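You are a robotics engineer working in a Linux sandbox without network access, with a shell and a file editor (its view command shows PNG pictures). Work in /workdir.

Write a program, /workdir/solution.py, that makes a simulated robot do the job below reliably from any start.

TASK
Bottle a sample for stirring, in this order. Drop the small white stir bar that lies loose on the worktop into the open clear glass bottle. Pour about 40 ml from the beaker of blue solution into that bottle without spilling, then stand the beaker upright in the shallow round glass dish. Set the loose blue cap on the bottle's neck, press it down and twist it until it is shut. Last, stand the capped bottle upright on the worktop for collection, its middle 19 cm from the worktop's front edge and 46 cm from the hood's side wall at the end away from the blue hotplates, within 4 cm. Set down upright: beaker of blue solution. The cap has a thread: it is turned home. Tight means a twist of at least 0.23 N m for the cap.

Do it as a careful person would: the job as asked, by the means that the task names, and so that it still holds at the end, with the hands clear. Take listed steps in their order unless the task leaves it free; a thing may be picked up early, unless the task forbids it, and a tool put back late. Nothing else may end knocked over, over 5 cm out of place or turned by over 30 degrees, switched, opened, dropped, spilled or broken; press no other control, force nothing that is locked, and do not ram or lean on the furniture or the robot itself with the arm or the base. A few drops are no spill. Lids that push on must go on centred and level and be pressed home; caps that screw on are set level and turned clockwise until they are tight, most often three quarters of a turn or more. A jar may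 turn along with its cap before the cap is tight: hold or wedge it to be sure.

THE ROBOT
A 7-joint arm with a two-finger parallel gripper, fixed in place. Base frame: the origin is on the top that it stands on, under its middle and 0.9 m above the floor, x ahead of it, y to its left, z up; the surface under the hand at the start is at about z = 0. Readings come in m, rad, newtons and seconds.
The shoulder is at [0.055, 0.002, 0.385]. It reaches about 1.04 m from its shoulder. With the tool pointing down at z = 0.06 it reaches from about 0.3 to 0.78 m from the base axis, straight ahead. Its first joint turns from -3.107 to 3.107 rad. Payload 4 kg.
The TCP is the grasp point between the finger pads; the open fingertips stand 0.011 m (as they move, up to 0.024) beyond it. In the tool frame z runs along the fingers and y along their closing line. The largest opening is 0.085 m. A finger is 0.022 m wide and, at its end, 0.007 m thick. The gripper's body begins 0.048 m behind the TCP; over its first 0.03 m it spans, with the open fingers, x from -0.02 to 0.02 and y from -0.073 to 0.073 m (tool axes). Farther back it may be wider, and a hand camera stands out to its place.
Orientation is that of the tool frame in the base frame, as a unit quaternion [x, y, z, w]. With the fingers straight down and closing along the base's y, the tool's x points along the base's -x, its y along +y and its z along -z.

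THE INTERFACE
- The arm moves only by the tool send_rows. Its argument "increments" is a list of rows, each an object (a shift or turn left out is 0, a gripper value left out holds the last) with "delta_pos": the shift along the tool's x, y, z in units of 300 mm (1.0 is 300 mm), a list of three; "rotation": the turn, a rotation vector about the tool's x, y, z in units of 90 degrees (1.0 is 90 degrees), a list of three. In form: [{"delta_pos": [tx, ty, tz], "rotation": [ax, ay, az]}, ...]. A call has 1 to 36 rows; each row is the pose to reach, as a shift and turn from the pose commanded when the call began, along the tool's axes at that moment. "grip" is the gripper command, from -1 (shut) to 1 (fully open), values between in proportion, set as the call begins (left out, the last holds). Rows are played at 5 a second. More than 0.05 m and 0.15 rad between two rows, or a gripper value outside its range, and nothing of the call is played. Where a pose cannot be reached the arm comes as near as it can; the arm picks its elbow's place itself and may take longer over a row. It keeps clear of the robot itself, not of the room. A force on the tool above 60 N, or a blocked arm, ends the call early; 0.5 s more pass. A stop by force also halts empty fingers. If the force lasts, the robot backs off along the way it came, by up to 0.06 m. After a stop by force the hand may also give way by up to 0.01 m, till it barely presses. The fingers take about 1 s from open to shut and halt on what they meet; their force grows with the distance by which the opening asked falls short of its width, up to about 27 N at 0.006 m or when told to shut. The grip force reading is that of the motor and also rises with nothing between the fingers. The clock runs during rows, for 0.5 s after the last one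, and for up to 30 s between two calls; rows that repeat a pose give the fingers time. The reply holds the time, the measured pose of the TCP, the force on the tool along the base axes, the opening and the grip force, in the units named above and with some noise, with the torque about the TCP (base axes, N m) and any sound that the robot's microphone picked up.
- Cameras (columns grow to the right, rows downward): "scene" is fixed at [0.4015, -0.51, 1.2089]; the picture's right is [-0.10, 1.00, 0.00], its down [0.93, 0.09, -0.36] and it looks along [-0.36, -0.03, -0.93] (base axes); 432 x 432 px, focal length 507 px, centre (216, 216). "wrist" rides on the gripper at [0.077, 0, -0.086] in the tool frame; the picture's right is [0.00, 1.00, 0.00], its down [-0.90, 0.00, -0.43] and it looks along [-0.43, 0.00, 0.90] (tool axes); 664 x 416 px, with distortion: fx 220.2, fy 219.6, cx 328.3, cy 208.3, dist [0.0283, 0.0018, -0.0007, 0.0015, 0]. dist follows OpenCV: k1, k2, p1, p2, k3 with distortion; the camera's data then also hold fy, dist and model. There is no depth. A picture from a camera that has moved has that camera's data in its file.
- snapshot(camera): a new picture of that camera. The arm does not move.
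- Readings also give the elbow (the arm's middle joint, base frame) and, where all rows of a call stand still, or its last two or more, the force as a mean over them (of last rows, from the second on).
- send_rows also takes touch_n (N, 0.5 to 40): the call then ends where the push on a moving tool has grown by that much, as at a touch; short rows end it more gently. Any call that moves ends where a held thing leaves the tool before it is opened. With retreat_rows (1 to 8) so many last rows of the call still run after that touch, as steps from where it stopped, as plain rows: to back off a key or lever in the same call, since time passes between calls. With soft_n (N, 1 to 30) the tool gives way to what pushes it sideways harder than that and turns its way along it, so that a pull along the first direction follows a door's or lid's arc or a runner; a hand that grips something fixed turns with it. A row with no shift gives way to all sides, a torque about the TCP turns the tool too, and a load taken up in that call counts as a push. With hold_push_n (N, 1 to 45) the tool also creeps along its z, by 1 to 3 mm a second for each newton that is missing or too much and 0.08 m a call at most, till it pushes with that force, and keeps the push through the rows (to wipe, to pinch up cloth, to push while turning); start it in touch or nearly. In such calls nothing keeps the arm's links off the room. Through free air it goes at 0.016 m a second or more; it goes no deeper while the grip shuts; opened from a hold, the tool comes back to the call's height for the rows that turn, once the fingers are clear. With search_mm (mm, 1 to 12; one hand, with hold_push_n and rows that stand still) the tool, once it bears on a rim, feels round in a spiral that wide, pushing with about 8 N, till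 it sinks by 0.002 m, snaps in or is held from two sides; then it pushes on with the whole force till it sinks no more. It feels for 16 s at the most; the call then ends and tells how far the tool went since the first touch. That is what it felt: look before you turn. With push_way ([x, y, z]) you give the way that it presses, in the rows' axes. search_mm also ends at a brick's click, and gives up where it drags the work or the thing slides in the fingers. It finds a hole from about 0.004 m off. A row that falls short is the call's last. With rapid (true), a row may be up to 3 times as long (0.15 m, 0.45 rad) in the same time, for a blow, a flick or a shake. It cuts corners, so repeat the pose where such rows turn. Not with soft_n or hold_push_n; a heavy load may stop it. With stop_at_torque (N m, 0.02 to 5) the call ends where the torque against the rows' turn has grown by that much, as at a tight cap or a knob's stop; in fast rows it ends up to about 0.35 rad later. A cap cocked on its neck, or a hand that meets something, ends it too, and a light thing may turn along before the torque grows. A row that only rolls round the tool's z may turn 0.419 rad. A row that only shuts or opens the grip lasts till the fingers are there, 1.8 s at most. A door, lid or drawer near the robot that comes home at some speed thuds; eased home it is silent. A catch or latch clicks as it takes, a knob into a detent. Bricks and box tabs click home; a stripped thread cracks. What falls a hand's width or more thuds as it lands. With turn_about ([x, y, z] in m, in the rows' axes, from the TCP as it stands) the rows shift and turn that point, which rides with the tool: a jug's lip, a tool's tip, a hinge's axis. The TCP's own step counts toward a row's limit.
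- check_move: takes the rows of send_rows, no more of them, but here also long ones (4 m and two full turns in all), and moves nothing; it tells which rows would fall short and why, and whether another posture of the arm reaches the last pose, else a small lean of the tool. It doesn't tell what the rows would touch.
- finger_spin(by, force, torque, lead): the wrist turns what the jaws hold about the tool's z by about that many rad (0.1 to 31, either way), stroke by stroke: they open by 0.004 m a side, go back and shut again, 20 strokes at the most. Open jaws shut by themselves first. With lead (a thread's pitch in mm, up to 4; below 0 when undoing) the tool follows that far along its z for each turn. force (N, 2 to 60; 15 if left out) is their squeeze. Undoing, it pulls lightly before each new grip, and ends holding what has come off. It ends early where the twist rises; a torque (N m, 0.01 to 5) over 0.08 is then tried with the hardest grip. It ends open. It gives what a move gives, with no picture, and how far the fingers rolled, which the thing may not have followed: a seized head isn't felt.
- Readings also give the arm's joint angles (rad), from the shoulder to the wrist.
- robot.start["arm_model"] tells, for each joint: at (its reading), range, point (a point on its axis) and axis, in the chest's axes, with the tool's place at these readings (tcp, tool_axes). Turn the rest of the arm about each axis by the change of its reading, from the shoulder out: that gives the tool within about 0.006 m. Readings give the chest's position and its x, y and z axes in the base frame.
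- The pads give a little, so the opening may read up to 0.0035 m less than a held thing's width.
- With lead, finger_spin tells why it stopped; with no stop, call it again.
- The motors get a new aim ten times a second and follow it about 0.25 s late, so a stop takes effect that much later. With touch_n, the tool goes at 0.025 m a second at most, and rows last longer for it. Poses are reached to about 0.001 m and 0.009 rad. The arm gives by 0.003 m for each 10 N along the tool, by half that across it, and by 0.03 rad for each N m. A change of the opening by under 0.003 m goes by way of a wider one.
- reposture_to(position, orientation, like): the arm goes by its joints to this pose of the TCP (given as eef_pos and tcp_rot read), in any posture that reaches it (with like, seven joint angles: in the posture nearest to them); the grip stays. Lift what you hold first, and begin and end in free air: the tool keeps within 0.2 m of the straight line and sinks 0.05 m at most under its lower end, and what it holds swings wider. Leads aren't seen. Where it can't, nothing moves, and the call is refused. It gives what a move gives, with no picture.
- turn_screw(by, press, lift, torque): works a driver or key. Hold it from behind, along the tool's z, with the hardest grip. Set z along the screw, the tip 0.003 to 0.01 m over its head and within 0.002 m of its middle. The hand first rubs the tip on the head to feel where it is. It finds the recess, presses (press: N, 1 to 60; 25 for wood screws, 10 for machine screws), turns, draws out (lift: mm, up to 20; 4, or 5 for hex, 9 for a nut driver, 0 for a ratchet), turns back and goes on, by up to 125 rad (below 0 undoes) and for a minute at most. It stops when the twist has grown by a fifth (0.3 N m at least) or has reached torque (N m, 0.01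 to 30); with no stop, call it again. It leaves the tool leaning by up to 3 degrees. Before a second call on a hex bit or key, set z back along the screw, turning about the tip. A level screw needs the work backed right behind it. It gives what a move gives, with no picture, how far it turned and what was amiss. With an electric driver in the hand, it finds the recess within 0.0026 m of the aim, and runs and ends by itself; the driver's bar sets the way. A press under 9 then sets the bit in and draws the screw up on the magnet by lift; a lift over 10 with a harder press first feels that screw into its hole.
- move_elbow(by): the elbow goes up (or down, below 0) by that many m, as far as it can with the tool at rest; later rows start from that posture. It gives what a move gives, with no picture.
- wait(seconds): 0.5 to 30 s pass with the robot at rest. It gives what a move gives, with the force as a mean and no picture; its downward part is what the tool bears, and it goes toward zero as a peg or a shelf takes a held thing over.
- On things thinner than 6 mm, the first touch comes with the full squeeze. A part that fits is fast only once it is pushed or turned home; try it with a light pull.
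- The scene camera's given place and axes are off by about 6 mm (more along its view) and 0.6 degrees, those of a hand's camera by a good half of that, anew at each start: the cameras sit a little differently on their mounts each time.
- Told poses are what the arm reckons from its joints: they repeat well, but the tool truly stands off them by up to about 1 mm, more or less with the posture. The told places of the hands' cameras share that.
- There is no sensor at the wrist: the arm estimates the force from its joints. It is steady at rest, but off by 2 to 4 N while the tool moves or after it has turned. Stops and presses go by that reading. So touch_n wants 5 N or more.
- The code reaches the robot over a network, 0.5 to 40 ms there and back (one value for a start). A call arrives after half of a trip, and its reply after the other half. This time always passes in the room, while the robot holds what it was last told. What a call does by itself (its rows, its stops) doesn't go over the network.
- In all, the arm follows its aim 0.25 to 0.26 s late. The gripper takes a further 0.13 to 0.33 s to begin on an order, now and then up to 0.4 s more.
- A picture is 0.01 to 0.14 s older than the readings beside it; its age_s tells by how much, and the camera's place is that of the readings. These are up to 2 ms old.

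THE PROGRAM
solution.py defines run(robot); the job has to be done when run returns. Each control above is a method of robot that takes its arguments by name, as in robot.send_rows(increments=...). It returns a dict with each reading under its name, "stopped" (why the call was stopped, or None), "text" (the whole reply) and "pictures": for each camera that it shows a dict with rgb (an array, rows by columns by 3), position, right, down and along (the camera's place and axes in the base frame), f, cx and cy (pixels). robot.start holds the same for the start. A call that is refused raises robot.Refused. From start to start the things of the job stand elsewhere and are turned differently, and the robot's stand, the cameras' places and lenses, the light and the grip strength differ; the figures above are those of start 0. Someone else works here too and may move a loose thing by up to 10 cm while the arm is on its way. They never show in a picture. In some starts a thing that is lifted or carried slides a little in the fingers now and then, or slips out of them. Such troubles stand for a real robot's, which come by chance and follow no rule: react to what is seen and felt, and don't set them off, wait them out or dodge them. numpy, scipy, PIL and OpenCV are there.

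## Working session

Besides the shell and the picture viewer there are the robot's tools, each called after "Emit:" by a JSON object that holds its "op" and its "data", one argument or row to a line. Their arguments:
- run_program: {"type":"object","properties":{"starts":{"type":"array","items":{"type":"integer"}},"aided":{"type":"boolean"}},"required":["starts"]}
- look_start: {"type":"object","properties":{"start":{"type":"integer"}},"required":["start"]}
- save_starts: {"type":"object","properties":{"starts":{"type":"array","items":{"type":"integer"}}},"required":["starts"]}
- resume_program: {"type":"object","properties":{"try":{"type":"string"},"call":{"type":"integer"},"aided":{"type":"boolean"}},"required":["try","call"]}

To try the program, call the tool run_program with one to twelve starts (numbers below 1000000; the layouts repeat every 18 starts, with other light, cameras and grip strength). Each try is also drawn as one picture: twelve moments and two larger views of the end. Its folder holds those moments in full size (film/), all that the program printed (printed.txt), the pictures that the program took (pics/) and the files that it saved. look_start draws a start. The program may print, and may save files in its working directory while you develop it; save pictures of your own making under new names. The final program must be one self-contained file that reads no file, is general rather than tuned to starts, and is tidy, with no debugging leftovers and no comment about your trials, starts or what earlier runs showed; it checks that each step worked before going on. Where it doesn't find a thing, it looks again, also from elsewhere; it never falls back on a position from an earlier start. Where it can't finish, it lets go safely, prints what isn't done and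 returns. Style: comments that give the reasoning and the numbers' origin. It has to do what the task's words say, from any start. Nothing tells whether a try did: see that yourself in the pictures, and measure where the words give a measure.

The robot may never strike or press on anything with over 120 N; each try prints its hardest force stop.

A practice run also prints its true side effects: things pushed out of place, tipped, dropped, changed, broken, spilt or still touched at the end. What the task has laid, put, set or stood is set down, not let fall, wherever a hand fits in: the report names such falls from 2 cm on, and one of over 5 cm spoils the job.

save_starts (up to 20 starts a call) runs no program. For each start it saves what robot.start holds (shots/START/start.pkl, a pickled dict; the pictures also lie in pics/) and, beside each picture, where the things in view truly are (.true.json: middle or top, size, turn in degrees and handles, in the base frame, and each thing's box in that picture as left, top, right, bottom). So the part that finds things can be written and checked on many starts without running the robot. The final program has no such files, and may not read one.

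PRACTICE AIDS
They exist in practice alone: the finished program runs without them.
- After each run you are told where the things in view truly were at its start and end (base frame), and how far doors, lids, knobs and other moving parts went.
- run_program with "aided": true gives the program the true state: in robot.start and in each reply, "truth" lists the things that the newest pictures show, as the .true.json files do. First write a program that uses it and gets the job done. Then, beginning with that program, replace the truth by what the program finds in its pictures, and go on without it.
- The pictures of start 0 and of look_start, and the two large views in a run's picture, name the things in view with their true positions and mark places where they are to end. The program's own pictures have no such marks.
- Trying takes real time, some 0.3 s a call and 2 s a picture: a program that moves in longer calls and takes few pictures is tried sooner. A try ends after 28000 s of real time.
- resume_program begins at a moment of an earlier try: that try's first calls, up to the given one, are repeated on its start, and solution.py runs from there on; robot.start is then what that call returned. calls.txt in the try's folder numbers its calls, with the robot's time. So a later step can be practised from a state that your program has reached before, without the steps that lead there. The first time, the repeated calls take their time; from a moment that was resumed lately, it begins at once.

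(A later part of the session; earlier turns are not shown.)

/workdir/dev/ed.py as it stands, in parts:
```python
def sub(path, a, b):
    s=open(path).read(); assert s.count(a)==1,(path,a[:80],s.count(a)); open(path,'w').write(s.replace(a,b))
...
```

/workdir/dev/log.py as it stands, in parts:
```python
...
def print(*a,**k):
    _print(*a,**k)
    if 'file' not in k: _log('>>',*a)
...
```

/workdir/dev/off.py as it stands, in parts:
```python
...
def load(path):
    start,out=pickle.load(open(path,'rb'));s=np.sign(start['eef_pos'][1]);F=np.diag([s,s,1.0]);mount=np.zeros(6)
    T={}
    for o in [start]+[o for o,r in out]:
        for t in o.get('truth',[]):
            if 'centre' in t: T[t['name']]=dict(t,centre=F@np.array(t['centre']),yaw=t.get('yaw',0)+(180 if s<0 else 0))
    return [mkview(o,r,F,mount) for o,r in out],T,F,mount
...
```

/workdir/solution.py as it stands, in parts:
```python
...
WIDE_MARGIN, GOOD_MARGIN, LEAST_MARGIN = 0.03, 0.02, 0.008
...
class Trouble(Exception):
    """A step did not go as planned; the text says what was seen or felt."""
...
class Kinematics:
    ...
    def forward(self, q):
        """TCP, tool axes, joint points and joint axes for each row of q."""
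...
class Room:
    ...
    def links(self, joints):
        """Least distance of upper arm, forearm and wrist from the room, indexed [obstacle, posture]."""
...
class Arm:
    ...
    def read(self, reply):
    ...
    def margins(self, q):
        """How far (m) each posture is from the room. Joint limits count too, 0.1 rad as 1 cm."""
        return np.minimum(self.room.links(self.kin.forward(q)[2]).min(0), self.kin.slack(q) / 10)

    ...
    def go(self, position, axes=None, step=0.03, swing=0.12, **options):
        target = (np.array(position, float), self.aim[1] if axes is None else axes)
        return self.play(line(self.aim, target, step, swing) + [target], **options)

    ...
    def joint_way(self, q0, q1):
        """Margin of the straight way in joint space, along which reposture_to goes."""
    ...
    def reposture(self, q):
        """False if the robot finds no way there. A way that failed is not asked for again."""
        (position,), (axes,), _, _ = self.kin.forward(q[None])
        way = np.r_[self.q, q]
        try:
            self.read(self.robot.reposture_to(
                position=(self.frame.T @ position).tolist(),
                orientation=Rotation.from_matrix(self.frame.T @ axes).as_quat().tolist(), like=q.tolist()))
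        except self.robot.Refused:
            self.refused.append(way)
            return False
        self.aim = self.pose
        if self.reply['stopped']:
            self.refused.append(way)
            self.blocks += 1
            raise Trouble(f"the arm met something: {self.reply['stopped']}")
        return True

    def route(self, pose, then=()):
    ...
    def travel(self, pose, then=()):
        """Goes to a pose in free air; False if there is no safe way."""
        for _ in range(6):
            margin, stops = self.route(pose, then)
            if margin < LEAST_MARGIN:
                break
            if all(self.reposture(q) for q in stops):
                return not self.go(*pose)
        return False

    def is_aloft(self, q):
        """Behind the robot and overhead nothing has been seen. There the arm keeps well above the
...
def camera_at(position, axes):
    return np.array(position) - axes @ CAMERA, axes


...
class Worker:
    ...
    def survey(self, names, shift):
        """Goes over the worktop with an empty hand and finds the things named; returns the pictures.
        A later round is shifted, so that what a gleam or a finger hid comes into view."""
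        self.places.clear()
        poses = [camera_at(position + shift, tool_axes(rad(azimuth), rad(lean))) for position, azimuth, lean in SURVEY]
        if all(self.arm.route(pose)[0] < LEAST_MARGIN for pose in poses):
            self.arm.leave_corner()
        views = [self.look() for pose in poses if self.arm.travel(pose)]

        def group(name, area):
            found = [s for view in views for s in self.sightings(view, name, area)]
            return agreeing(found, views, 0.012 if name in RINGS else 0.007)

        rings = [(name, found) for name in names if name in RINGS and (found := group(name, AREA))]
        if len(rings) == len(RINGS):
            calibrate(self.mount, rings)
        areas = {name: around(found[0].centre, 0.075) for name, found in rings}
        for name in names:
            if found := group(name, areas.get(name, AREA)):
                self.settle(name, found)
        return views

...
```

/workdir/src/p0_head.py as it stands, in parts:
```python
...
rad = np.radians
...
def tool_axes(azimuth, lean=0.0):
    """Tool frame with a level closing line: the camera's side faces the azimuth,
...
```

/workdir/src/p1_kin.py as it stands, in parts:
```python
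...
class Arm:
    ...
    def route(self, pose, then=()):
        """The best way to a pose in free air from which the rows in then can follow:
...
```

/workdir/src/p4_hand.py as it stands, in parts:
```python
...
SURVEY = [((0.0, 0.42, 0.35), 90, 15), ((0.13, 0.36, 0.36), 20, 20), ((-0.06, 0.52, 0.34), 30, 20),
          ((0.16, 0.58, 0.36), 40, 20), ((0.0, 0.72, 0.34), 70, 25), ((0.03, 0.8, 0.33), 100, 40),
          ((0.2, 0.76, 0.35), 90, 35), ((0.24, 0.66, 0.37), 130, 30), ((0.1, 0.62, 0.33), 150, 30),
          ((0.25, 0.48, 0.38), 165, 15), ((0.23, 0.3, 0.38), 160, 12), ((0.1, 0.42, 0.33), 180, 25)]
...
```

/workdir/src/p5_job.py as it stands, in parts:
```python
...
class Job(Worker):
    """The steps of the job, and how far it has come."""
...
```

```bash
cd /workdir; sed -n 260,500p src/p5_job.py; cat dev/log.py dev/ed.py dev/replay.py dev/exp_block.py dev/tblock.py
```

```text
        volume = self.gauge()
        self.full = self.full or volume
        extra = 0.0
        for _ in range(4):
            self.poured = self.full - volume
            if self.poured >= LEAST_DOSE:
                return
            end = tilt_that_keeps(self.full - DOSE) + extra
            before, volume = volume, self.pour_once(end)
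            # A short pour tells by how much the beaker lags behind the hand.
            if before - volume > 2:
                extra = np.clip(end - tilt_that_keeps(volume), 0, rad(4))
        raise Trouble(f'only {self.poured:.0f} ml are poured')

    def beaker_in_dish(self):
        return not self.hold and apart(self.places['beaker'], self.places['dish']) < 0.013

    def stand_beaker(self):
        if not self.hold:
            if not self.take('beaker', self.upright_grasps, self.dish_moves):
                raise Trouble('there is no clear way from the beaker to the dish')
            self.carry(raised(self.arm.aim, HOVER))
        move = self.bring('dish', self.dish_moves)
        self.follow_rim()
        if self.lower(standing(self.hold, self.places['dish'], 0.003, move.azimuth)) > 0.007:
            # Either it has slid down in the fingers, or it is on the dish's rim, 12 mm over the floor.
            if self.follow_rim()[1][2] > LIP[2] + 0.01:
                self.carry(raised(self.arm.aim, HOVER))
                raise Trouble("the beaker bears on something higher than the dish's floor")
        self.release()
        self.undisturbed('beaker')
        self.undisturbed('dish')
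        if not self.beaker_in_dish():
            raise Trouble('the beaker does not stand in the dish')

    # The cap

    def cap_grasps(self, _):
        """The pads cover the cap's whole height. Close to the bottle the hand may lean away from it."""
        for azimuth in rad(np.arange(0, 360, 30)):
            for lean in (0, -10, 10):
                axes = tool_axes(azimuth, rad(lean))
                tool = at(self.places['cap'] - axes[:, 2] * 0.012, 0.026 + 0.0001 * abs(lean)), axes
                yield self.grasp('cap', tool, azimuth, 0.0004 * abs(lean))

    def cap_moves(self, hold):
        """Loose on the neck, the cap's lower edge is 0.12 m high."""
        for move in self.standings(hold, self.places['bottle'], 0.12, ('bottle',)):
            yield move._replace(poses=[facing(self.places['bottle'], move.poses[0][1])] + move.poses)

    def set_cap(self):
        if not self.take('cap', self.cap_grasps, self.cap_moves):
            raise Trouble('there is no clear way to the cap')
        self.carry(raised(self.arm.aim, HOVER))
        move = self.bring('bottle', self.cap_moves)
        pose = standing(self.hold, self.places['bottle'], 0.12, move.azimuth)
        # A cap that has caught on the rim stops 16 mm high.
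        if self.lower(pose) > 0.012:
            self.find_neck(pose)
        self.release()
        del self.places['cap']
        self.places['capped'] = at(self.places.pop('bottle'), LOOSE_TOP)
        self.cap_on, self.cap_tight, self.loose_height, self.capped_top = True, False, None, LOOSE_TOP

    def find_neck(self, pose):
        """The cap has under a millimetre of play. Rubbing it round on the rim would only rock the light bottle,
        so it is lifted and tried again at points of a spiral, each of which covers a radius of 0.7 mm."""
        lag = at(pose[0] - self.arm.pose[0], 0)
        for k in range(24):
            spot = shifted(pose, lag + 0.0007 * np.sqrt(k) * heading(2.4 * k))
            self.carry(shifted(self.arm.aim, UP * 0.006), raised(spot, self.arm.aim[0][2] + 0.006))
            self.arm.play(line(self.arm.aim, spot, 0.002), touch_n=6)
            if self.arm.pose[0][2] - pose[0][2] < 0.012:
                self.feel_down(spot, 6, 0.012)
                return
        raise Trouble('the cap does not go down over the neck')

    def strokes(self, _):
        """Clockwise turns with the fingertips on the cap's top, as long as the arm has room for."""
        position = at(self.places['capped'], self.capped_top + finger_tip(TIPS_APART))
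        for span, cost in ((170, 0), (120, 0.004), (80, 0.008)):
            for azimuth in AZIMUTHS:
                poses = [(position, tool_axes(azimuth - rad(span) * k)) for k in (0, 0.6, 0.8, 1)]
                yield self.grasp('capped', poses[0], azimuth, cost)._replace(
                    poses=[raised(poses[0], HOVER), *poses, raised(poses[-1], HOVER)])

    def press(self, rows, push):
        """Plays rows under a push; False if the call was stopped or the fingers have begun to splay."""
        return not self.arm.play(rows, hold_push_n=push) and self.arm.gap < 1.5 * TIPS_APART

    def stroke(self, poses):
        """Presses the cap down and turns it through the poses, as long as the fingers stay firm.
        Returns the Stroke up to the last pose reached, or None."""
        arm = self.arm
        arm.grip(TIPS_APART)
        if abs(self.feel_down(poses[0], 8, 0.008)) > 0.006:
            raise Trouble("the fingertips did not meet the cap's top")
        # The push bends the arm outward, which would drag the bottle; so it is built up in
        # three steps, and after each the hand gives way to the side force by 0.8 mm a newton.
        firm, eased = True, np.zeros(3)
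        for push in (PUSH / 3, PUSH * 2 / 3, PUSH):
            if firm := firm and self.press([arm.aim] * 8, push):
                give = 0.0008 * at(arm.force, 0)
                eased += give
                firm = self.press([shifted(arm.aim, give)] * 3, push)
        start, reached, twists = arm.pose, arm.pose, []
        if firm and self.loose_height is None:
            self.loose_height = start[0][2]
        for _, axes in poses[1:]:
            if firm := firm and self.press(line(arm.aim, (arm.aim[0], axes)), PUSH):
                reached = arm.pose
                twists.append(arm.reply['torque'][2])
        end = arm.pose[0]
        # Back the way it was loaded. As the fingers spring back, the robot may take that for a lost load and stop.
        arm.go(end - eased + UP * 0.0009 * PUSH, step=0.008)
        for _ in range(4):
            arm.aim = arm.pose
            if not arm.go(at(end, HOVER)):
                break
        self.places['capped'] = at(end, self.capped_top)
        if not twists:
            return None
        # The torque reading has an offset that changes with the posture; the free hand tells it.
        return Stroke(Rotation.from_matrix(start[1].T @ reached[1]).magnitude() / (2 * np.pi),
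                      start[0][2] - reached[0][2], np.mean(twists) - arm.reply['torque'][2],
                      self.loose_height - reached[0][2])

    def tighten(self):
        """One hand cannot hold the bottle too, so the push does: the worktop's friction takes about 0.009 N m
        for each newton, 0.4 N m in all. Gripped from the side, the cap would slide through the pads at half that
        push. The cap is tight when the thread has drawn it down (by three quarters of a turn, less the 1 mm that
        a height may read off) and, over two strokes, it sinks much less than the pitch would have it and turns
        against that friction. The mean of two twists reads true to about 0.1 N m."""
        strokes = []
        for _ in range(14):
            move = self.approach('capped', self.strokes)
            if not move:
                raise Trouble('there is no room to turn the cap')
            if stroke := self.stroke(move.poses[1:-1]):
                strokes.append(stroke)
                self.capped_top = np.clip(LOOSE_TOP - stroke.drawn, HOME_TOP, LOOSE_TOP)
                mean = Stroke(*np.mean(strokes[-2:], 0))
                self.cap_tight = (len(strokes) > 1 and stroke.drawn > 0.75 * PITCH - 0.001
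                                  and mean.sunk < 0.5 * PITCH * mean.turns and mean.twist > TIGHT + 0.1)
                if self.cap_tight:
                    return
        raise Trouble('the cap does not come tight')

    # The bottle

    def deliveries(self, hold):
        """The place asked for; if something stands close by, one 25 mm off it, of the 40 mm allowed."""
        for off, angle in [(0, 0)] + [(0.025, angle) for angle in rad(np.arange(0, 360, 60))]:
            place = self.goal + off * heading(angle)
            for move in self.standings(hold, place, 0, cost=0.3 * off):
                yield move._replace(poses=[shifted(move.poses[1], UP * 0.012), move.poses[1], move.poses[2]])

    def bottle_grasps(self, _):
        """By the cap, with the fingertips level with its lower edge, 15 mm over the bottle's shoulder."""
        for azimuth in rad(np.arange(0, 360, 30)):
            move = self.grasp('capped', (at(self.places['capped'], 0.144), tool_axes(azimuth)), azimuth, 0)
            yield move._replace(poses=move.poses[:2] + [shifted(move.poses[1], UP * 0.012)])

    def bottle_delivered(self):
        return 'capped' in self.places and apart(self.places['capped'], self.goal) < 0.03

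    def deliver(self):
        if not self.take('capped', self.bottle_grasps, self.deliveries):
            raise Trouble('there is no clear way for the bottle')
        self.carry(shifted(self.arm.aim, UP * 0.012))
        plan = self.plan(self.deliveries)
        if not plan:
            raise Trouble('there is no clear way for the bottle')
        self.move_over(plan[0].poses[1])
        self.lower(plan[0].poses[1])
        self.release()
        self.undisturbed('capped')
        if not self.bottle_delivered():
            raise Trouble('the bottle does not stand at its place')

    def contents_rest(self):
        """Whether the bottle's floor looks alike for 6 s. Blurred by 2 mm, grain changes it
        by under a tenth, and a moving bar by a third or more."""
        floor, last = grid(*around(self.places['capped'], 0.024), 0.012, 0.001), None
        for _ in range(5):
            view = self.look()
            shade = cv2.GaussianBlur(view.sample(view.grey, floor), (0, 0), 2)
            shade -= np.median(shade)
            if last is not None and np.abs(shade - last).max() > 0.18:
                return False
            last = shade
            self.robot.wait(seconds=1)
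        return True

    def steady(self):
        """The bar may keep moving in a bottle that has been set down; a short grip on the bottle stills it."""
        for _ in range(5):
            self.bottle_still = self.contents_rest()
            if self.bottle_still:
                return
            if self.take('capped', self.bottle_grasps):
                self.release()
        raise Trouble('the stir bar keeps moving in the bottle')

    def steps(self):
        """What is left to do, in order."""
        known = all(name in self.places for name in ('beaker', 'dish'))
        steps = [(self.bar_in, 'drop the stir bar into the bottle', self.drop_bar),
                 (self.poured >= LEAST_DOSE, f'pour {DOSE} ml into the bottle', self.pour),
                 (known and self.beaker_in_dish(), 'stand the beaker in the dish', self.stand_beaker),
                 (self.cap_on, 'set the cap on the bottle', self.set_cap),
                 (self.cap_tight, 'tighten the cap', self.tighten),
                 (self.bottle_delivered(), 'stand the bottle at its place', self.deliver),
                 (self.bottle_still, 'see that bottle and bar are at rest', self.steady)]
        return [(text, step) for done, text, step in steps if not done]


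def run(robot):
    job = Job(robot)
    # After any trouble the hand is emptied, and all is found anew, from other places than before.
    for attempt in range(ATTEMPTS + 1):
        try:
            if attempt > 0:
                job.empty_hand()
            if attempt < ATTEMPTS:
                job.find_things(0.03 * heading(2.4 * attempt) * (attempt > 0))
                while steps := job.steps():
                    print(f'Next: {steps[0][0]}.')
                    steps[0][1]()
            break
        except (Trouble, robot.Refused, ValueError) as trouble:  # a fit to a poor picture raises ValueError
            print(f'Trouble: {trouble}.')
            # Blocked twice, the arm is not where the model of the room has it; going on would only ram.
            if job.arm.blocks > 1:
                break
    left = [text for text, _ in job.steps()]
    print('Not done: ' + '; '.join(left) + '.' if left else f'Done, with {job.poured:.0f} ml poured.')


# ---- development logging
import pickle as _pk, time as _tm, traceback as _tb
_NAMES={'bottle':'sample bottle','beaker':'beaker of blue solution','dish':'glass dish','cap':'cap','bar':'long stir bar','capped':'cap'}
_SKIP=('clock','eef_pos','tcp_rot','contact_force','torque','finger_gap','finger_force','elbow','chest position','chest axes',"joints allow a turn about the tool's z of",'joint angles','mean force','truth')
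_L=open('log.txt','w'); _S={'n':0,'truth':{},'t0':_tm.time()}
def _log(*a): print(*a,file=_L,flush=True)
_print=print
def print(*a,**k):
    _print(*a,**k)
    if 'file' not in k: _log('>>',*a)
_read=Arm.read
def _r(self,reply):
    _read(self,reply); _S['clock']=reply['clock']
    ex=[l[:200] for l in reply['text'].split('\n') if l.split(':')[0] not in _SKIP and l.strip()]
    R=self.pose[1]
    _log('  %.1f'%reply['clock'],np.round(self.pose[0],4).tolist(),'az%.0f l%.0f'%(np.degrees(azimuth_of(R[:,0])),np.degrees(np.arcsin(R[2,0]))),'gap',reply['finger_gap'],'ff',reply['finger_force'],'F',np.round(self.force,1).tolist(),'Tz',reply['torque'][2],*[e for e in ex if 'head leant' not in e and 'hardest press' not in e],'q',reply['joint angles'])
    return reply
Arm.read=_r
def _look(self):
    o=self.robot.snapshot(camera='wrist'); _S['n']+=1
    _S['truth']={t['name']:t for t in o.get('truth',[])}
    args=(o['pictures']['wrist'],self.frame,self.mount,self.arm.pose,self.arm.gap,load_of(self.hold))
    _pk.dump((args,dict(self.places),tuple(self.hold) if self.hold else None,_S['truth']),open('v%03d.pkl'%_S['n'],'wb'))
    e=[]
    for k,p in self.places.items():
        t=_S['truth'].get(_NAMES[k])
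        if t: e.append('%s%s'%(k,np.round(1000*(p-self.frame@t['centre'])[:2]).astype(int).tolist()))
    if self.hold and _NAMES[self.hold.name] in _S['truth']:
        t=_S['truth'][_NAMES[self.hold.name]]; b,R=compose(self.arm.pose,self.hold.pose); c=b+R[:,2]*{'bar':0.005,'cap':0.013,'beaker':0.038,'capped':0.129}[self.hold.name]
        e.append('HELD %s yaw %s/%.0f tilt %s/%.0f'%(np.round(1000*(c-self.frame@t['centre']),1).tolist(),t['yaw'],np.degrees(azimuth_of(self.frame@R[:,0])),t['tilt'],np.degrees(np.arccos(min(1,R[2,2])))))
    c,b=_S['truth'].get('cap'),_S['truth'].get('sample bottle')
    if c and b and c['centre'][2]>0.1: e.append('REL %d z %s'%((b['yaw']-c['yaw'])%360,c['centre'][2]))
    _log('LOOK',_S['n'],*e)
    return View(*args)
Worker.look=_look
def _wrap(cls,name,show=lambda r:''):
    f=getattr(cls,name)
    def g(self,*a,**k):
        t=_tm.process_time(); _log('CALL',name,[x for x in a if isinstance(x,(str,float,int))])
        r=f(self,*a,**k); _log('END',name,show(r),'%.1fs'%(_tm.process_time()-t)); return r
    setattr(cls,name,g)
for _n in ('seek','approach','bring','release','empty_hand'): _wrap(Worker,_n)
for _n in ('undisturbed','feel_down'): _wrap(Worker,_n,lambda r:r)
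_wrap(Worker,'sight',lambda r:r and (np.round(r.centre,4).tolist(),round(r.score,2)))
_wrap(Worker,'plan',lambda r:r and 'cost %.4f'%r[0].cost)
_wrap(Job,'gauge',lambda r:round(r,1))
_wrap(Job,'stroke',lambda r:r and 'sunk %.2f twist %.2f turns %.2f drawn %.1f'%(1000*r.sunk,r.twist,r.turns,1000*r.drawn))
for _n in ('follow_mouth','contents_rest'): _wrap(Job,_n,lambda r:r)
_rp=Arm.reposture
def _rq(self,q):
    _log('REPOSTURE',np.round(q,3).tolist()); f=self.robot.reposture_to
    r=_rp(self,q)
    if not r: _log('REFUSED')
    elif np.abs(self.q-q).max()>0.1: _log('OTHER POSTURE',np.round(self.q-q,2).tolist())
    return r
Arm.reposture=_rq
_ft=Job.find_things
def _f(self,*a):
    try: _ft(self,*a)
    finally: _log('FOUND',{k:np.round(v[:2],4).tolist() for k,v in self.places.items()},{k:round(np.degrees(v)) for k,v in self.angles.items()},'mount',np.round(self.mount*1000,1).tolist(),'goal',self.goal)
Job.find_things=_f
_run=run
def run(robot):
    try: _run(robot)
    except Exception: _log(_tb.format_exc()); raise
    _print('clock',_S['clock'],'looks',_S['n'],'real %.0f cpu %.0f'%(_tm.time()-_S['t0'],_tm.process_time()))
def sub(path, a, b):
    s=open(path).read(); assert s.count(a)==1,(path,a[:80],s.count(a)); open(path,'w').write(s.replace(a,b))
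def between(path, a, b, new):
    s=open(path).read(); assert s.count(a)==1,(path,a,s.count(a)); i=s.index(a); j=s.index(b,i+1) if b else len(s); open(path,'w').write(s[:i]+new+s[j:])
p0,p1,p2,p3,p4,p5=['/workdir/src/'+n for n in ('p0_head.py','p1_kin.py','p2_view.py','p3_find.py','p4_hand.py','p5_job.py')]
exec(open('/workdir/dev/off.py').read())
import re
class R:
    class Refused(Exception): pass
def job_at(run,n,q=None,views=range(1,13)):
    s=int(run.split('start')[1]); robot=R(); robot.start=pickle.load(open(f'/workdir/shots/{s}/start.pkl','rb'))
    j=Job(robot); vs=[lv(run,k)[0] for k in views]
    j.places.update(lv(run,max(views)+1)[1]); j.measure_room(vs); j.taken=dict(j.places)
    v,places,hold,truth=lv(run,n); j.places.clear(); j.places.update(places); j.hold=hold
    if hold: j.taken_from=j.taken.get(hold.name)
    if q is None:
        txt=open(f'/workdir/runs/{run}/log.txt').read(); txt=txt[:re.search(r'LOOK %d\b'%n,txt).start()]
        q=eval(re.findall(r' q (\[.*\])',txt)[-1])
    j.arm.q=np.array(q); p,r,_,_=j.arm.kin.forward(j.arm.q[None]); j.arm.pose=j.arm.aim=(p[0],r[0])
    j.arm.gap=WIDTH[hold.name] if hold else 0.085
    return j

def run(robot):
    job=Job(robot); arm=job.arm; q0=arm.q.copy()
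    np.set_printoptions(precision=3,suppress=True)
    def to(q,tag):
        (position,),(axes,),_,_=arm.kin.forward(q[None])
        try:
            r=robot.reposture_to(position=(job.frame.T@position).tolist(),orientation=Rotation.from_matrix(job.frame.T@axes).as_quat().tolist(),like=q.tolist())
            arm.read(r); arm.aim=arm.pose; _print(tag,'off',arm.q-q,'d',job.room.links(arm.kin.forward(arm.q[None])[2])[1:3,0],(r['stopped'] or '')[:50])
        except robot.Refused as e: _print(tag,'refused',str(e)[:200])
    for j,d in ((6,-0.5),(0,-0.3),(1,0.25),(2,-0.3),(3,0.3),(0,0.1),(0,0.2),(0,0.3)):
        q=q0.copy(); q[j]+=d; to(q,'q%d%+.2f'%(j+1,d)); to(q0,'  back')
    q=q0.copy(); q[0]-=0.3; to(q,'away')
    pose=camera_at(SURVEY[0][0],tool_axes(rad(SURVEY[0][1]),rad(SURVEY[0][2])))
    m,stops=arm.route(pose); _print('route',round(m,3),np.round(stops,3).tolist())
    for q in stops: to(q,'goal')
exec(open('/workdir/dev/off.py').read())
import re
class R:
    class Refused(Exception): pass
def job(n):
    r=R(); r.start=pickle.load(open(f'/workdir/shots/{n}/start.pkl','rb')); return Job(r)
np.set_printoptions(precision=3)
pose=camera_at(SURVEY[0][0],tool_axes(rad(SURVEY[0][1]),rad(SURVEY[0][2])))
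print('plate post head rail handle wall back over')
for n,qs in ((225,[[1.372, 0.309, 0.054, 1.326, -0.016, 1.506, 1.813]]),(230,[[1.388, 0.312, 0.059, 1.403, -0.005, 1.421, 1.751]]),(340,[[1.571, 0.798, -0.356, 0.859, -0.031, 1.501, 1.065],[0.712, 0.866, -0.307, 0.543, -0.333, 1.681, 1.079],[0.707, 0.857, -0.305, 0.56, -0.326, 1.662, 1.08]])):
    j=job(n); a=j.arm; print(n,'side',j.frame[0,0],'shoulder',a.kin.forward(a.q[None])[2][0,1],'chest',j.robot.start['chest position'])
    for q in [a.q]+qs:
        q=np.array(q); J=a.kin.forward(q[None])[2]; print('  ',q,'elbow',J[0,3],'wrist',J[0,5],j.room.links(J)[:,0])
    m,stops=a.route(pose); print('  route',round(m,3),stops)
    if stops:
        J=a.kin.forward(np.linspace(a.q,stops[0],30))[2]; print('  least on way',j.room.links(J).min(1))
# all starts that were run: distances to head at the start, and along the first move
for f in sorted(glob.glob('/workdir/runs/04*/log.txt')+glob.glob('/workdir/runs/035*/log.txt')):
    t=open(f).read(); qs=np.array([eval(x) for x in re.findall(r' q (\[.*\])',t)])
    side=1 if 'x' else 1
    p0=eval(re.search(r'\[.*?\]',t).group(0))
    best=None
    for n in (225,0):
        j=job(n); p=j.arm.kin.forward(qs[:1])[0][0]
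        if np.linalg.norm(p-p0)<0.03: best=j
    if best is None: print(f,'?'); continue
    j=best; L=j.room.links(j.arm.kin.forward(qs)[2]); W=j.room.links(j.arm.kin.forward(np.linspace(qs[0],qs[1],30))[2])
    if min(L[1:3].min(),W[1:3].min())<0.035: print(f.split('/')[-2],int(j.frame[0,0]),qs[0][:4],'start',L[1:3,0],'first way',W[1:3].min(1),'all',L[1:3,1:].min(1),'BLOCK' if 'blocked' in t else '')
```

```bash
cd /workdir; ls runs | tail -20; for r in runs/048_start225 runs/048_start230; do head -c 2500 $r/log.txt; echo; echo ----; done; for r in runs/049* runs/050* runs/051*; do echo $r; cat $r/printed.txt | cut -c1-220 | head -30; done
```

```text
043_start205
043_start206
043_start208
043_start209
043_start210
043_start211
048_start213
048_start214
048_start215
048_start216
048_start217
048_start225
048_start230
048_start303
048_start325
048_start340
048_start342
048_start352
050_start230
051_start230
  0.0 [0.1625, 0.4299, 0.4575] az180 l0 gap 0.0851 ff 0.2 F [0.0, 0.0, 0.0] Tz 0.0 q [1.372, 0.309, 0.054, 1.321, -0.016, 1.513, 1.822]
  1.3 [0.1627, 0.4301, 0.4561] az179 l-0 gap 0.0851 ff 0.1 F [0.1, -0.4, -0.6] Tz -0.07 stops so far: 1 stopped: the arm was blocked (arm near the robot's body); the commanded pose is now the measured one q [1.372, 0.309, 0.054, 1.326, -0.016, 1.506, 1.813]
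FOUND {} {} mount [0.0, 0.0, 0.0, 0.0, 0.0, 0.0] goal None
>> Trouble: the arm met something: the arm was blocked (arm near the robot's body); the commanded pose is now the measured one.
CALL empty_hand []
  2.2 [0.1626, 0.4301, 0.4562] az179 l-0 gap 0.0851 ff 0.2 F [-0.1, -0.3, -0.5] Tz -0.08 stops so far: 1 q [1.372, 0.309, 0.054, 1.326, -0.016, 1.506, 1.813]
  3.0 [0.1626, 0.4301, 0.4561] az179 l-0 gap 0.0851 ff 0.1 F [-0.1, -0.2, -0.5] Tz -0.02 stops so far: 1 q [1.372, 0.309, 0.054, 1.326, -0.016, 1.506, 1.813]
END empty_hand  0.0s
  4.3 [0.1627, 0.4301, 0.4543] az179 l-0 gap 0.0851 ff 0.0 F [1.0, -0.4, -0.8] Tz 0.02 stops so far: 2 stopped: the arm was blocked (arm near the robot's body); the commanded pose is now the measured one q [1.372, 0.309, 0.054, 1.332, -0.016, 1.501, 1.805]
FOUND {} {} mount [0.0, 0.0, 0.0, 0.0, 0.0, 0.0] goal None
>> Trouble: the arm met something: the arm was blocked (arm near the robot's body); the commanded pose is now the measured one.
>> Not done: drop the stir bar into the bottle; pour 40 ml into the bottle; stand the beaker in the dish; set the cap on the bottle; tighten the cap; stand the bottle at its place; see that bottle and bar are at rest.

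----
  0.0 [0.163, 0.4305, 0.4386] az180 l0 gap 0.0851 ff 0.0 F [0.0, 0.0, 0.0] Tz 0.0 q [1.372, 0.314, 0.054, 1.374, -0.016, 1.454, 1.824]
  2.1 [0.1615, 0.431, 0.4303] az176 l-1 gap 0.0851 ff 0.1 F [0.3, 0.0, -2.0] Tz 0.14 stops so far: 1 stopped: the arm was blocked (arm near the robot's body); the commanded pose is now the measured one q [1.388, 0.312, 0.059, 1.403, -0.005, 1.421, 1.751]
FOUND {} {} mount [0.0, 0.0, 0.0, 0.0, 0.0, 0.0] goal None
>> Trouble: the arm met something: the arm was blocked (arm near the robot's body); the commanded pose is now the measured one.
CALL empty_hand []
  3.0 [0.1615, 0.4311, 0.4303] az176 l-1 gap 0.0851 ff 0.2 F [0.1, 0.4, -2.2] Tz 0.15 stops so far: 1 q [1.388, 0.312, 0.059, 1.403, -0.005, 1.421, 1.751]
  3.7 [0.1615, 0.4311, 0.4303] az176 l-1 gap 0.0851 ff 0.1 F [-0.1, 0.6, -2.4] Tz 0.13 stops so far: 1 q [1.388, 0.312, 0.059, 1.403, -0.005, 1.421, 1.751]
END empty_hand  0.0s
  5.4 [0.1617, 0.4312, 0.4288] az176 l-1 gap 0.0851 ff 0.0 F [1.0, 1.6, 0.1] Tz 0.04 stops so far: 2 stopped: the arm was blocked (arm near the robot's body); the commanded pose is now the measured one q [1.388, 0.312, 0.059, 1.408, -0.005, 1.415, 1.742]
FOUND {} {} mount [0.0, 0.0, 0.0, 0.0, 0.0, 0.0] goal None
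>> Trouble: the arm met something: the arm was blocked (arm near the robot's body); the commanded pose is now the measured one.
>> Not done: drop the stir bar into the bottle; pour 40 ml into the bottle; stand the beaker in the dish; set the cap on the bottle; tighten the cap; stand the bottle at its place; see that bottle and bar are at rest.

----
runs/049*
runs/050_start230
route 0.029 [[1.297, 0.296, -0.578, 2.221, 0.523, 0.468, -0.709]]
 0.0]
contact_force: [-0.7, 1.8, -0.3]
torque: [-0.09, -0.02, 0.13]
finger_gap: 0.0851
finger_force: 0.1
joint angles: [1.374, 0.316, 0.056, 1.382, -0.017, 1.443, 1.801]
elbow: [0.0909, 0.127, 0.7851]
chest position: [-0.0, 0.0001, 0.3847]
chest axes: [[1.0, 0.0, 0.0], [0.0, 1.0, 0.0], [0.0, 0.0, 1.0]]
stops so far: 1
stopped: the arm was blocked (arm near the robot's body); the commanded pose is now the measured one
route 0.029 [[1.026, 0.399, -0.951, 2.214, 0.808, 0.576, -0.992]]
, 0.003]
contact_force: [-0.4, 0.6, -1.0]
torque: [0.1, 0.0, 0.11]
finger_gap: 0.0851
finger_force: 0.2
joint angles: [1.379, 0.319, 0.058, 1.393, -0.012, 1.433, 1.766]
elbow: [0.0902, 0.1291, 0.7841]
chest position: [-0.0, 0.0001, 0.3847]
chest axes: [[1.0, 0.0, 0.0], [0.0, 1.0, 0.0], [0.0, 0.0, 1.0]]
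stops so far: 2
stopped: the arm was blocked (arm near the robot's body); the commanded pose is now the measured one
route 0.029 [[0.838, 0.64, -1.349, 2.209, 1.113, 0.852, -1.301]]
 0.008]
contact_force: [-0.3, 0.6, -0.5]
torque: [-0.06, 0.07, -0.17]
finger_gap: 0.0851
finger_force: 0.0
runs/051_start230
q7-0.50 refused it found no way there; nothing moved
  back off [0. 0. 0. 0. 0. 0. 0.] d [0.066 0.029] 
q1-0.30 off [ 0.024  0.     0.039  0.    -0.014  0.002  0.014] d [0.102 0.061] 
  back off [-0.032  0.004 -0.045 -0.004  0.016  0.002 -0.012] d [0.07  0.033] 
q2+0.25 off [-0.023  0.001 -0.038  0.     0.016  0.    -0.016] d [0.083 0.073] 
  back off [-0.053  0.002 -0.073  0.     0.021  0.    -0.019] d [0.073 0.035] 
q3-0.30 refused it found no way there; nothing moved
  back off [-0.051 -0.002 -0.073  0.003  0.025 -0.005 -0.023] d [0.073 0.034] 
q4+0.30 off [-0.044  0.    -0.056  0.002  0.013 -0.004 -0.016] d [0.072 0.034] 
  back off [-0.028  0.002 -0.04   0.     0.013  0.    -0.009] d [0.07  0.032] 
q1+0.10 refused it found no way there; nothing moved
  back off [-0.026  0.002 -0.04   0.     0.014 -0.002 -0.011] d [0.069 0.032] 
q1+0.20 refused it found no way there; nothing moved
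  back off [-0.028  0.    -0.04   0.     0.014 -0.002 -0.011] d [0.07  0.032] 
q1+0.30 refused it found no way there; nothing moved
  back off [-0.028  0.    -0.04   0.     0.014 -0.002 -0.011] d [0.07  0.032] 
away off [ 0.036  0.     0.052  0.001 -0.017  0.     0.016] d [0.1   0.059] 
route 0.03 [[1.297, 0.296, -0.578, 2.221, 0.523, 0.468, -0.709]]
goal off [ 0.007  0.001  0.007 -0.004 -0.003  0.007 -0.001] d [0.035 0.034] cat: 'runs/049*/printed.txt': No such file or directory
```

```bash
cd /workdir; cat dev/tstart.py; cat dev/off.py | head -40; cat > /tmp/e1.py <<'EOF'
exec(open('/workdir/dev/ed.py').read())
sub(p1,'''        if self.reply['stopped']:
            self.refused.append(way)
            self.blocks += 1
            raise Trouble(f"the arm met something: {self.reply['stopped']}")
        return True
''','''        if not self.reply['stopped']:
            return True
        self.refused.append(way)
        # Near its own stand the robot halts the arm before anything is touched.
        if "near the robot's body" in self.reply['stopped']:
            return False
        self.blocks += 1
        raise Trouble(f"the arm met something: {self.reply['stopped']}")

    def give_room(self):
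        """Within some 3 cm of its post or camera head the robot halts the arm, unless that moves straight away.
        So from under 4 cm the upper arm is first swung or bowed clear, while the elbow keeps the hand high."""
        postures = self.q + [[swing, bow, 0, -bow, 0, 0, 0] for bow in (0, 0.3) for swing in (0, -0.4, 0.4)]
        clear = self.room.links(self.kin.forward(postures)[2])[1:3].min(0)
        if clear[0] < 0.04:
            for i in np.argsort(-np.minimum(clear, 0.06), kind='stable'):
                if (clear[i] > clear[0] + 0.015 and self.margins(postures)[i] >= GOOD_MARGIN
                        and self.joint_way(self.q, postures[i]) >= GOOD_MARGIN and self.reposture(postures[i])):
                    return
''')
sub(p1,'''                return not self.go(*pose)
        return False
''','''                return not self.go(*pose)
            self.give_room()
        return False
''')
sub(p4,'''        poses = [camera_at(position + shift''','''        self.arm.give_room()
        poses = [camera_at(position + shift''')
EOF
python3 /tmp/e1.py; cat src/p*.py dev/log.py > solution.py; grep -n "exec\|solution" dev/off.py
```

```text
exec(open('/workdir/dev/off.py').read())
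class R: pass
N=0
for n in [k for k in sorted(map(int,os.listdir("/workdir/shots"))) if k>=int(sys.argv[1])]:
    if not os.path.exists(f'/workdir/shots/{n}/start.pkl'): continue
    r=R(); r.start=pickle.load(open(f'/workdir/shots/{n}/start.pkl','rb')); N+=1
    j=Job(r); a=j.arm
    p,rr,joints,_=a.kin.forward(a.q[None])
    pose=camera_at(SURVEY[0][0],tool_axes(rad(SURVEY[0][1]),rad(SURVEY[0][2])))
    m,stops=a.route(pose)
    if m<0.018 or j.room.links(joints).min()<-0.015 or len(stops)!=1:
        print(n,n%18,int(j.frame[0,0]),np.round(a.pose[0],3),'az%.0f l%.0f'%(np.degrees(azimuth_of(a.pose[1][:,0])),np.degrees(np.arcsin(a.pose[1][2,0]))),np.round(a.q,2),'elbow',np.round(joints[0,3],3),'links %.3f hand %.3f route %.3f %d'%(j.room.links(joints).min(),j.room.hand([a.pose],a.gap),m,len(stops)))
print(N)
import sys,pickle,glob,time,json,os,types
import numpy as np, cv2
np.set_printoptions(precision=4,suppress=True,linewidth=160)
src=''.join(open(f).read() for f in sorted(glob.glob('/workdir/src/p*.py')))
exec(compile(src,'solution_all','exec'))
def mkview(o,rep,F,mount):
    tool=(F@np.array(rep['eef_pos']),F@Rotation.from_quat(rep['tcp_rot']).as_matrix())
    return View(o['pictures']['wrist'],F,mount,tool,rep['finger_gap'])
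def load(path):
    start,out=pickle.load(open(path,'rb'));s=np.sign(start['eef_pos'][1]);F=np.diag([s,s,1.0]);mount=np.zeros(6)
    T={}
    for o in [start]+[o for o,r in out]:
        for t in o.get('truth',[]):
            if 'centre' in t: T[t['name']]=dict(t,centre=F@np.array(t['centre']),yaw=t.get('yaw',0)+(180 if s<0 else 0))
    return [mkview(o,r,F,mount) for o,r in out],T,F,mount
def bgr(x): return np.clip(x[...,::-1]-8,0,255).astype(np.uint8)
def lv(run,n):
    args,places,hold,truth=pickle.load(open(f'/workdir/runs/{run}/v{n:03d}.pkl','rb')); return View(*args),places,(Hold(*hold) if hold else None),truth
5:exec(compile(src,'solution_all','exec'))
```

```bash
cd /workdir; cat > dev/troom.py <<'EOF'
exec(open('/workdir/dev/off.py').read())
class R: pass
np.set_printoptions(precision=3)
pose=camera_at(SURVEY[0][0],tool_axes(rad(SURVEY[0][1]),rad(SURVEY[0][2])))
N=0
for n in sorted(map(int,os.listdir("/workdir/shots"))):
    if not os.path.exists(f'/workdir/shots/{n}/start.pkl'): continue
    r=R(); r.start=pickle.load(open(f'/workdir/shots/{n}/start.pkl','rb')); N+=1
    j=Job(r); a=j.arm; q0=a.q.copy(); L=j.room.links(a.kin.forward(a.q[None])[2])[:,0]
    if L[1:3].min()>=0.04: continue
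    def rp(q):
        a.q=q; p,rr,_,_=a.kin.forward(q[None]); a.pose=a.aim=(p[0],rr[0]); return True
    a.reposture=rp
    a.give_room()
    L2=j.room.links(a.kin.forward(a.q[None])[2])[:,0]
    m,stops=a.route(pose)
    print(n,n%18,int(j.frame[0,0]),q0[:4],'post,head',L[1:3],'step',(a.q-q0)[:2],'->',L2[1:3],'tcp',a.pose[0],'route %.3f %d'%(m,len(stops)))
print(N)
EOF
python3 dev/troom.py
```

```text
3 3 1 [ 1.695  0.18  -0.049  1.618] post,head [0.021 0.006] step [-0.4  0. ] -> [0.084 0.035] tcp [0.148 0.371 0.419] route 0.030 1
4 4 1 [ 1.442  0.26  -0.627  1.562] post,head [0.011 0.008] step [-0.4  0.3] -> [0.117 0.124] tcp [0.097 0.508 0.392] route 0.030 1
7 7 1 [ 1.333  0.178 -0.417  1.485] post,head [0.045 0.011] step [-0.4  0. ] -> [0.112 0.061] tcp [0.17  0.361 0.466] route 0.030 1
8 8 1 [ 1.557  0.218 -0.38   1.58 ] post,head [0.01  0.005] step [-0.4  0.3] -> [0.107 0.095] tcp [0.123 0.503 0.385] route 0.030 1
10 10 1 [1.665 0.356 0.065 1.363] post,head [ 0.023 -0.001] step [-0.4  0.3] -> [0.095 0.111] tcp [0.253 0.535 0.362] route 0.030 1
14 14 1 [ 1.3    0.529 -1.356  1.477] post,head [0.032 0.039] step [-0.4  0. ] -> [0.114 0.088] tcp [-0.002  0.399  0.436] route 0.031 0
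17 17 1 [ 1.415  0.122 -0.028  1.538] post,head [0.071 0.031] step [-0.4  0.3] -> [0.12  0.095] tcp [0.306 0.418 0.432] route 0.030 1
19 1 1 [1.644 0.36  0.056 1.321] post,head [0.025 0.002] step [-0.4  0.3] -> [0.097 0.116] tcp [0.261 0.534 0.373] route 0.030 1
27 9 1 [1.285 0.284 0.202 1.384] post,head [0.078 0.035] step [-0.4  0. ] -> [0.124 0.078] tcp [0.377 0.292 0.45 ] route 0.030 1
32 14 1 [ 1.614  0.394 -0.084  1.468] post,head [0.028 0.008] step [-0.4  0. ] -> [0.092 0.061] tcp [0.195 0.442 0.374] route 0.030 1
37 1 1 [ 1.292  0.321 -0.918  1.522] post,head [0.021 0.011] step [-0.4  0. ] -> [0.103 0.072] tcp [0.063 0.395 0.432] route 0.030 1
42 6 1 [ 1.67   0.517 -0.541  1.442] post,head [0.02  0.018] step [-0.4  0. ] -> [0.094 0.076] tcp [0.042 0.481 0.347] route 0.030 1
43 7 1 [ 1.45   0.239 -0.009  1.391] post,head [0.064 0.017] step [-0.4  0.3] -> [0.117 0.119] tcp [0.319 0.463 0.418] route 0.030 1
44 8 1 [ 1.47   0.272 -0.618  1.604] post,head [0.008 0.012] step [-0.4  0.3] -> [0.115 0.122] tcp [0.084 0.511 0.373] route 0.030 1
45 9 1 [ 1.223  0.223 -0.012  1.627] post,head [0.086 0.038] step [-0.4  0. ] -> [0.123 0.074] tcp [0.325 0.293 0.399] route 0.030 1
49 13 1 [ 1.676  0.443 -0.412  1.412] post,head [0.017 0.007] step [-0.4  0. ] -> [0.087 0.061] tcp [0.073 0.47  0.381] route 0.030 1
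50 14 1 [ 1.693  0.426 -0.241  1.45 ] post,head [0.014 0.003] step [-0.4  0.3] -> [0.091 0.127] tcp [0.131 0.571 0.304] route 0.030 1
55 1 1 [ 1.388  0.34  -0.07   1.417] post,head [0.063 0.03 ] step [-0.4  0. ] -> [0.118 0.078] tcp [0.287 0.386 0.415] route 0.030 1
56 2 1 [1.398 0.415 0.063 1.379] post,head [0.064 0.039] step [-0.4  0. ] -> [0.121 0.096] tcp [0.334 0.391 0.391] route 0.030 1
57 3 1 [ 1.41   0.117 -0.021  1.504] post,head [0.072 0.031] step [-0.4  0.3] -> [0.12  0.094] tcp [0.309 0.416 0.444] route 0.030 1
58 4 1 [ 2.211  0.314 -0.291  1.604] post,head [-0.055 -0.022] step [0. 0.] -> [-0.055 -0.022] tcp [-0.258  0.274  0.374] route -0.060 0
60 6 1 [ 1.609  0.15  -0.019  1.546] post,head [0.039 0.012] step [-0.4  0.3] -> [0.099 0.073] tcp [0.227 0.466 0.415] route 0.030 1
62 8 1 [ 1.543  0.384 -0.623  1.407] post,head [0.022 0.015] step [-0.4  0. ] -> [0.102 0.068] tcp [0.064 0.442 0.421] route 0.030 1
63 9 1 [ 1.724  0.168 -0.038  1.497] post,head [ 0.016 -0.006] step [-0.4  0.3] -> [0.081 0.059] tcp [0.168 0.491 0.422] route 0.030 1
68 14 1 [ 1.672  0.185 -0.178  1.496] post,head [ 0.01  -0.007] step [-0.4  0.3] -> [0.092 0.07 ] tcp [0.142 0.499 0.416] route 0.030 1
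70 16 1 [ 1.735  0.168 -0.026  1.497] post,head [ 0.015 -0.007] step [-0.4  0.3] -> [0.079 0.057] tcp [0.166 0.491 0.422] route 0.030 1
71 17 1 [ 1.342  0.337 -0.079  1.436] post,head [0.07  0.035] step [-0.4  0. ] -> [0.124 0.082] tcp [0.301 0.376 0.41 ] route 0.030 1
73 1 1 [ 1.611  0.398 -0.106  1.47 ] post,head [0.028 0.009] step [-0.4  0. ] -> [0.092 0.062] tcp [0.19  0.444 0.372] route 0.030 1
74 2 1 [ 1.717  0.588 -0.75   1.407] post,head [0.019 0.028] step [-0.4  0. ] -> [0.088 0.083] tcp [-0.031  0.481  0.347] route 0.030 1
75 3 1 [ 1.662  0.567 -0.738  1.433] post,head [0.027 0.028] step [-0.4  0. ] -> [0.095 0.088] tcp [-0.005  0.479  0.348] route 0.030 1
78 6 1 [ 1.689  0.44  -0.367  1.356] post,head [0.014 0.005] step [-0.4  0.3] -> [0.092 0.132] tcp [0.096 0.581 0.333] route 0.030 1
79 7 1 [ 1.536  0.37  -0.063  1.445] post,head [0.041 0.015] step [-0.4  0. ] -> [0.101 0.067] tcp [0.233 0.423 0.392] route 0.030 1
80 8 1 [ 1.452  0.246 -0.621  1.489] post,head [ 0.008 -0.003] step [-0.4  0.3] -> [0.117 0.119] tcp [0.098 0.509 0.42 ] route 0.030 1
81 9 1 [ 1.379  0.632 -1.429  1.56 ] post,head [0.037 0.068] step [-0.4  0. ] -> [0.113 0.109] tcp [-0.036  0.397  0.399] route 0.032 0
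86 14 1 [ 1.55   0.209 -0.403  1.492] post,head [ 0.009 -0.006] step [-0.4  0.3] -> [0.107 0.094] tcp [0.122 0.504 0.418] route 0.030 1
91 1 1 [ 1.506  0.134 -0.033  1.536] post,head [0.056 0.021] step [-0.4  0.3] -> [0.111 0.085] tcp [0.266 0.444 0.426] route 0.030 1
92 2 1 [ 1.618  0.52  -0.668  1.36 ] post,head [0.031 0.024] step [-0.4  0. ] -> [0.1   0.085] tcp [0.036 0.482 0.382] route 0.030 1
96 6 1 [ 1.614  0.161 -0.038  1.595] post,head [0.037 0.013] step [-0.4  0.3] -> [0.099 0.074] tcp [0.218 0.471 0.395] route 0.030 1
97 7 1 [1.585 0.347 0.068 1.398] post,head [0.035 0.008] step [-0.4  0.3] -> [0.103 0.123] tcp [0.294 0.514 0.356] route 0.030 1
98 8 1 [ 1.518  0.36  -0.056  1.419] post,head [0.044 0.016] step [-0.4  0. ] -> [0.103 0.067] tcp [0.242 0.418 0.404] route 0.030 1
100 10 1 [1.576 0.314 0.058 1.344] post,head [0.04  0.006] step [-0.4  0.3] -> [0.105 0.116] tcp [0.292 0.505 0.392] route 0.030 1
104 14 1 [ 1.688  0.454 -0.405  1.361] post,head [0.014 0.007] step [-0.4  0. ] -> [0.086 0.061] tcp [0.073 0.479 0.391] route 0.030 1
106 16 1 [ 1.384  0.232 -0.014  1.424] post,head [0.07  0.024] step [-0.4  0. ] -> [0.109 0.06 ] tcp [0.282 0.345 0.458] route 0.030 1
110 2 1 [ 1.67   0.518 -0.541  1.442] post,head [0.02  0.018] step [-0.4  0. ] -> [0.094 0.076] tcp [0.042 0.481 0.347] route 0.030 1
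114 6 1 [ 1.749  0.171 -0.03   1.511] post,head [ 0.012 -0.006] step [-0.4  0.3] -> [0.077 0.055] tcp [0.158 0.494 0.416] route 0.030 1
117 9 1 [ 1.684  0.51  -0.503  1.443] post,head [0.017 0.015] step [-0.4  0. ] -> [0.093 0.072] tcp [0.046 0.482 0.347] route 0.030 1
118 10 1 [ 1.354  0.337 -0.077  1.433] post,head [0.068 0.034] step [-0.4  0. ] -> [0.122 0.081] tcp [0.297 0.379 0.411] route 0.030 1
215 17 1 [ 1.545  0.234 -0.431  1.593] post,head [0.009 0.007] step [-0.4  0.3] -> [0.108 0.101] tcp [0.111 0.507 0.377] route 0.030 1
225 9 1 [1.372 0.309 0.054 1.321] post,head [0.066 0.028] step [-0.4  0. ] -> [0.117 0.073] tcp [0.322 0.356 0.458] route 0.030 1
230 14 1 [1.372 0.314 0.054 1.374] post,head [0.066 0.029] step [-0.4  0. ] -> [0.117 0.074] tcp [0.322 0.357 0.439] route 0.030 1
302 14 1 [ 1.484  0.136 -0.03   1.588] post,head [0.06  0.025] step [-0.4  0.3] -> [0.113 0.088] tcp [0.276 0.438 0.409] route 0.030 1
304 16 1 [ 1.504  0.354 -0.047  1.41 ] post,head [0.046 0.018] step [-0.4  0. ] -> [0.104 0.067] tcp [0.25  0.413 0.41 ] route 0.030 1
308 2 1 [1.431 0.321 0.066 1.37 ] post,head [0.058 0.023] step [-0.4  0. ] -> [0.111 0.069] tcp [0.305 0.372 0.437] route 0.030 1
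310 4 1 [ 1.388  0.304 -0.056  1.412] post,head [0.064 0.026] step [-0.4  0. ] -> [0.114 0.07 ] tcp [0.284 0.374 0.432] route 0.030 1
312 6 1 [ 1.419  0.152 -0.215  1.506] post,head [0.05  0.018] step [-0.4  0.3] -> [0.119 0.101] tcp [0.245 0.458 0.431] route 0.030 1
313 7 1 [ 1.3    0.169 -0.405  1.471] post,head [0.051 0.015] step [-0.4  0. ] -> [0.114 0.063] tcp [0.184 0.354 0.473] route 0.030 1
323 17 1 [ 1.395  0.613 -1.412  1.539] post,head [0.032 0.061] step [-0.4  0. ] -> [0.108 0.101] tcp [-0.041  0.398  0.406] route 0.032 0
325 1 1 [ 1.297  0.255 -0.78   1.428] post,head [ 0.023 -0.005] step [-0.4  0. ] -> [0.102 0.064] tcp [0.093 0.389 0.472] route 0.030 1
330 6 1 [ 1.637  0.386 -0.093  1.407] post,head [0.025 0.005] step [-0.4  0.3] -> [0.098 0.125] tcp [0.214 0.551 0.333] route 0.030 1
331 7 1 [1.29  0.309 0.002 1.401] post,head [0.077 0.038] step [-0.4  0. ] -> [0.127 0.082] tcp [0.336 0.342 0.432] route 0.030 1
333 9 1 [ 1.595  0.318 -0.031  1.553] post,head [0.037 0.004] step [-0.4  0.3] -> [0.103 0.113] tcp [0.247 0.511 0.326] route 0.030 1
334 10 1 [ 1.396  0.122 -0.023  1.595] post,head [0.074 0.035] step [-0.4  0.3] -> [0.121 0.097] tcp [0.314 0.412 0.413] route 0.030 1
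340 16 1 [ 1.635  0.4   -0.424  1.375] post,head [0.021 0.006] step [-0.4  0.3] -> [0.098 0.128] tcp [0.102 0.567 0.354] route 0.030 1
341 17 1 [ 1.682  0.483 -0.396  1.461] post,head [0.016 0.011] step [-0.4  0. ] -> [0.09  0.067] tcp [0.076 0.477 0.347] route 0.030 1
344 2 1 [1.625 0.358 0.054 1.401] post,head [0.028 0.004] step [-0.4  0.3] -> [0.099 0.119] tcp [0.27  0.527 0.349] route 0.030 1
346 4 1 [1.625 0.36  0.065 1.382] post,head [0.028 0.004] step [-0.4  0.3] -> [0.099 0.12 ] tcp [0.273 0.527 0.354] route 0.030 1
350 8 1 [ 1.421  0.365 -0.068  1.501] post,head [0.058 0.029] step [-0.4  0. ] -> [0.117 0.08 ] tcp [0.276 0.396 0.377] route 0.030 1
351 9 1 [ 1.731  0.173 -0.038  1.545] post,head [ 0.015 -0.001] step [-0.4  0.3] -> [0.08  0.058] tcp [0.164 0.492 0.404] route 0.030 1
352 10 1 [ 1.293  0.33  -0.953  1.487] post,head [0.021 0.007] step [-0.4  0. ] -> [0.103 0.069] tcp [0.057 0.397 0.443] route 0.029 0
356 14 1 [ 1.491  0.33  -0.054  1.517] post,head [0.05  0.017] step [-0.4  0. ] -> [0.104 0.064] tcp [0.246 0.397 0.388] route 0.030 1
359 17 1 [ 1.56   0.382 -0.105  1.447] post,head [0.037 0.013] step [-0.4  0. ] -> [0.098 0.066] tcp [0.212 0.434 0.387] route 0.030 1
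362 2 1 [1.389 0.41  0.063 1.36 ] post,head [0.065 0.04 ] step [-0.4  0. ] -> [0.121 0.095] tcp [0.337 0.388 0.399] route 0.030 1
364 4 1 [ 1.663  0.489 -0.536  1.368] post,head [0.02  0.014] step [-0.4  0. ] -> [0.095 0.072] tcp [0.049 0.481 0.381] route 0.030 1
367 7 1 [1.655 0.258 0.068 1.347] post,head [ 0.039 -0.002] step [-0.4  0.3] -> [0.095 0.088] tcp [0.249 0.503 0.421] route 0.030 1
369 9 1 [ 1.681  0.457 -0.38   1.4  ] post,head [0.015 0.008] step [-0.4  0. ] -> [0.087 0.063] tcp [0.082 0.477 0.376] route 0.030 1
373 13 1 [ 1.606  0.195 -0.286  1.497] post,head [ 0.01  -0.006] step [-0.4  0.3] -> [0.101 0.082] tcp [0.135 0.501 0.416] route 0.030 1
374 14 1 [ 1.422  0.337 -0.033  1.401] post,head [0.059 0.026] step [-0.4  0. ] -> [0.113 0.073] tcp [0.284 0.389 0.42 ] route 0.030 1
377 17 1 [ 1.567  0.155 -0.042  1.607] post,head [0.044 0.017] step [-0.4  0. ] -> [0.096 0.045] tcp [0.193 0.349 0.432] route 0.030 1
379 1 1 [ 1.246  0.251 -0.782  1.417] post,head [ 0.033 -0.002] step [-0.4  0. ] -> [0.11  0.073] tcp [0.111 0.384 0.477] route 0.030 1
182
```

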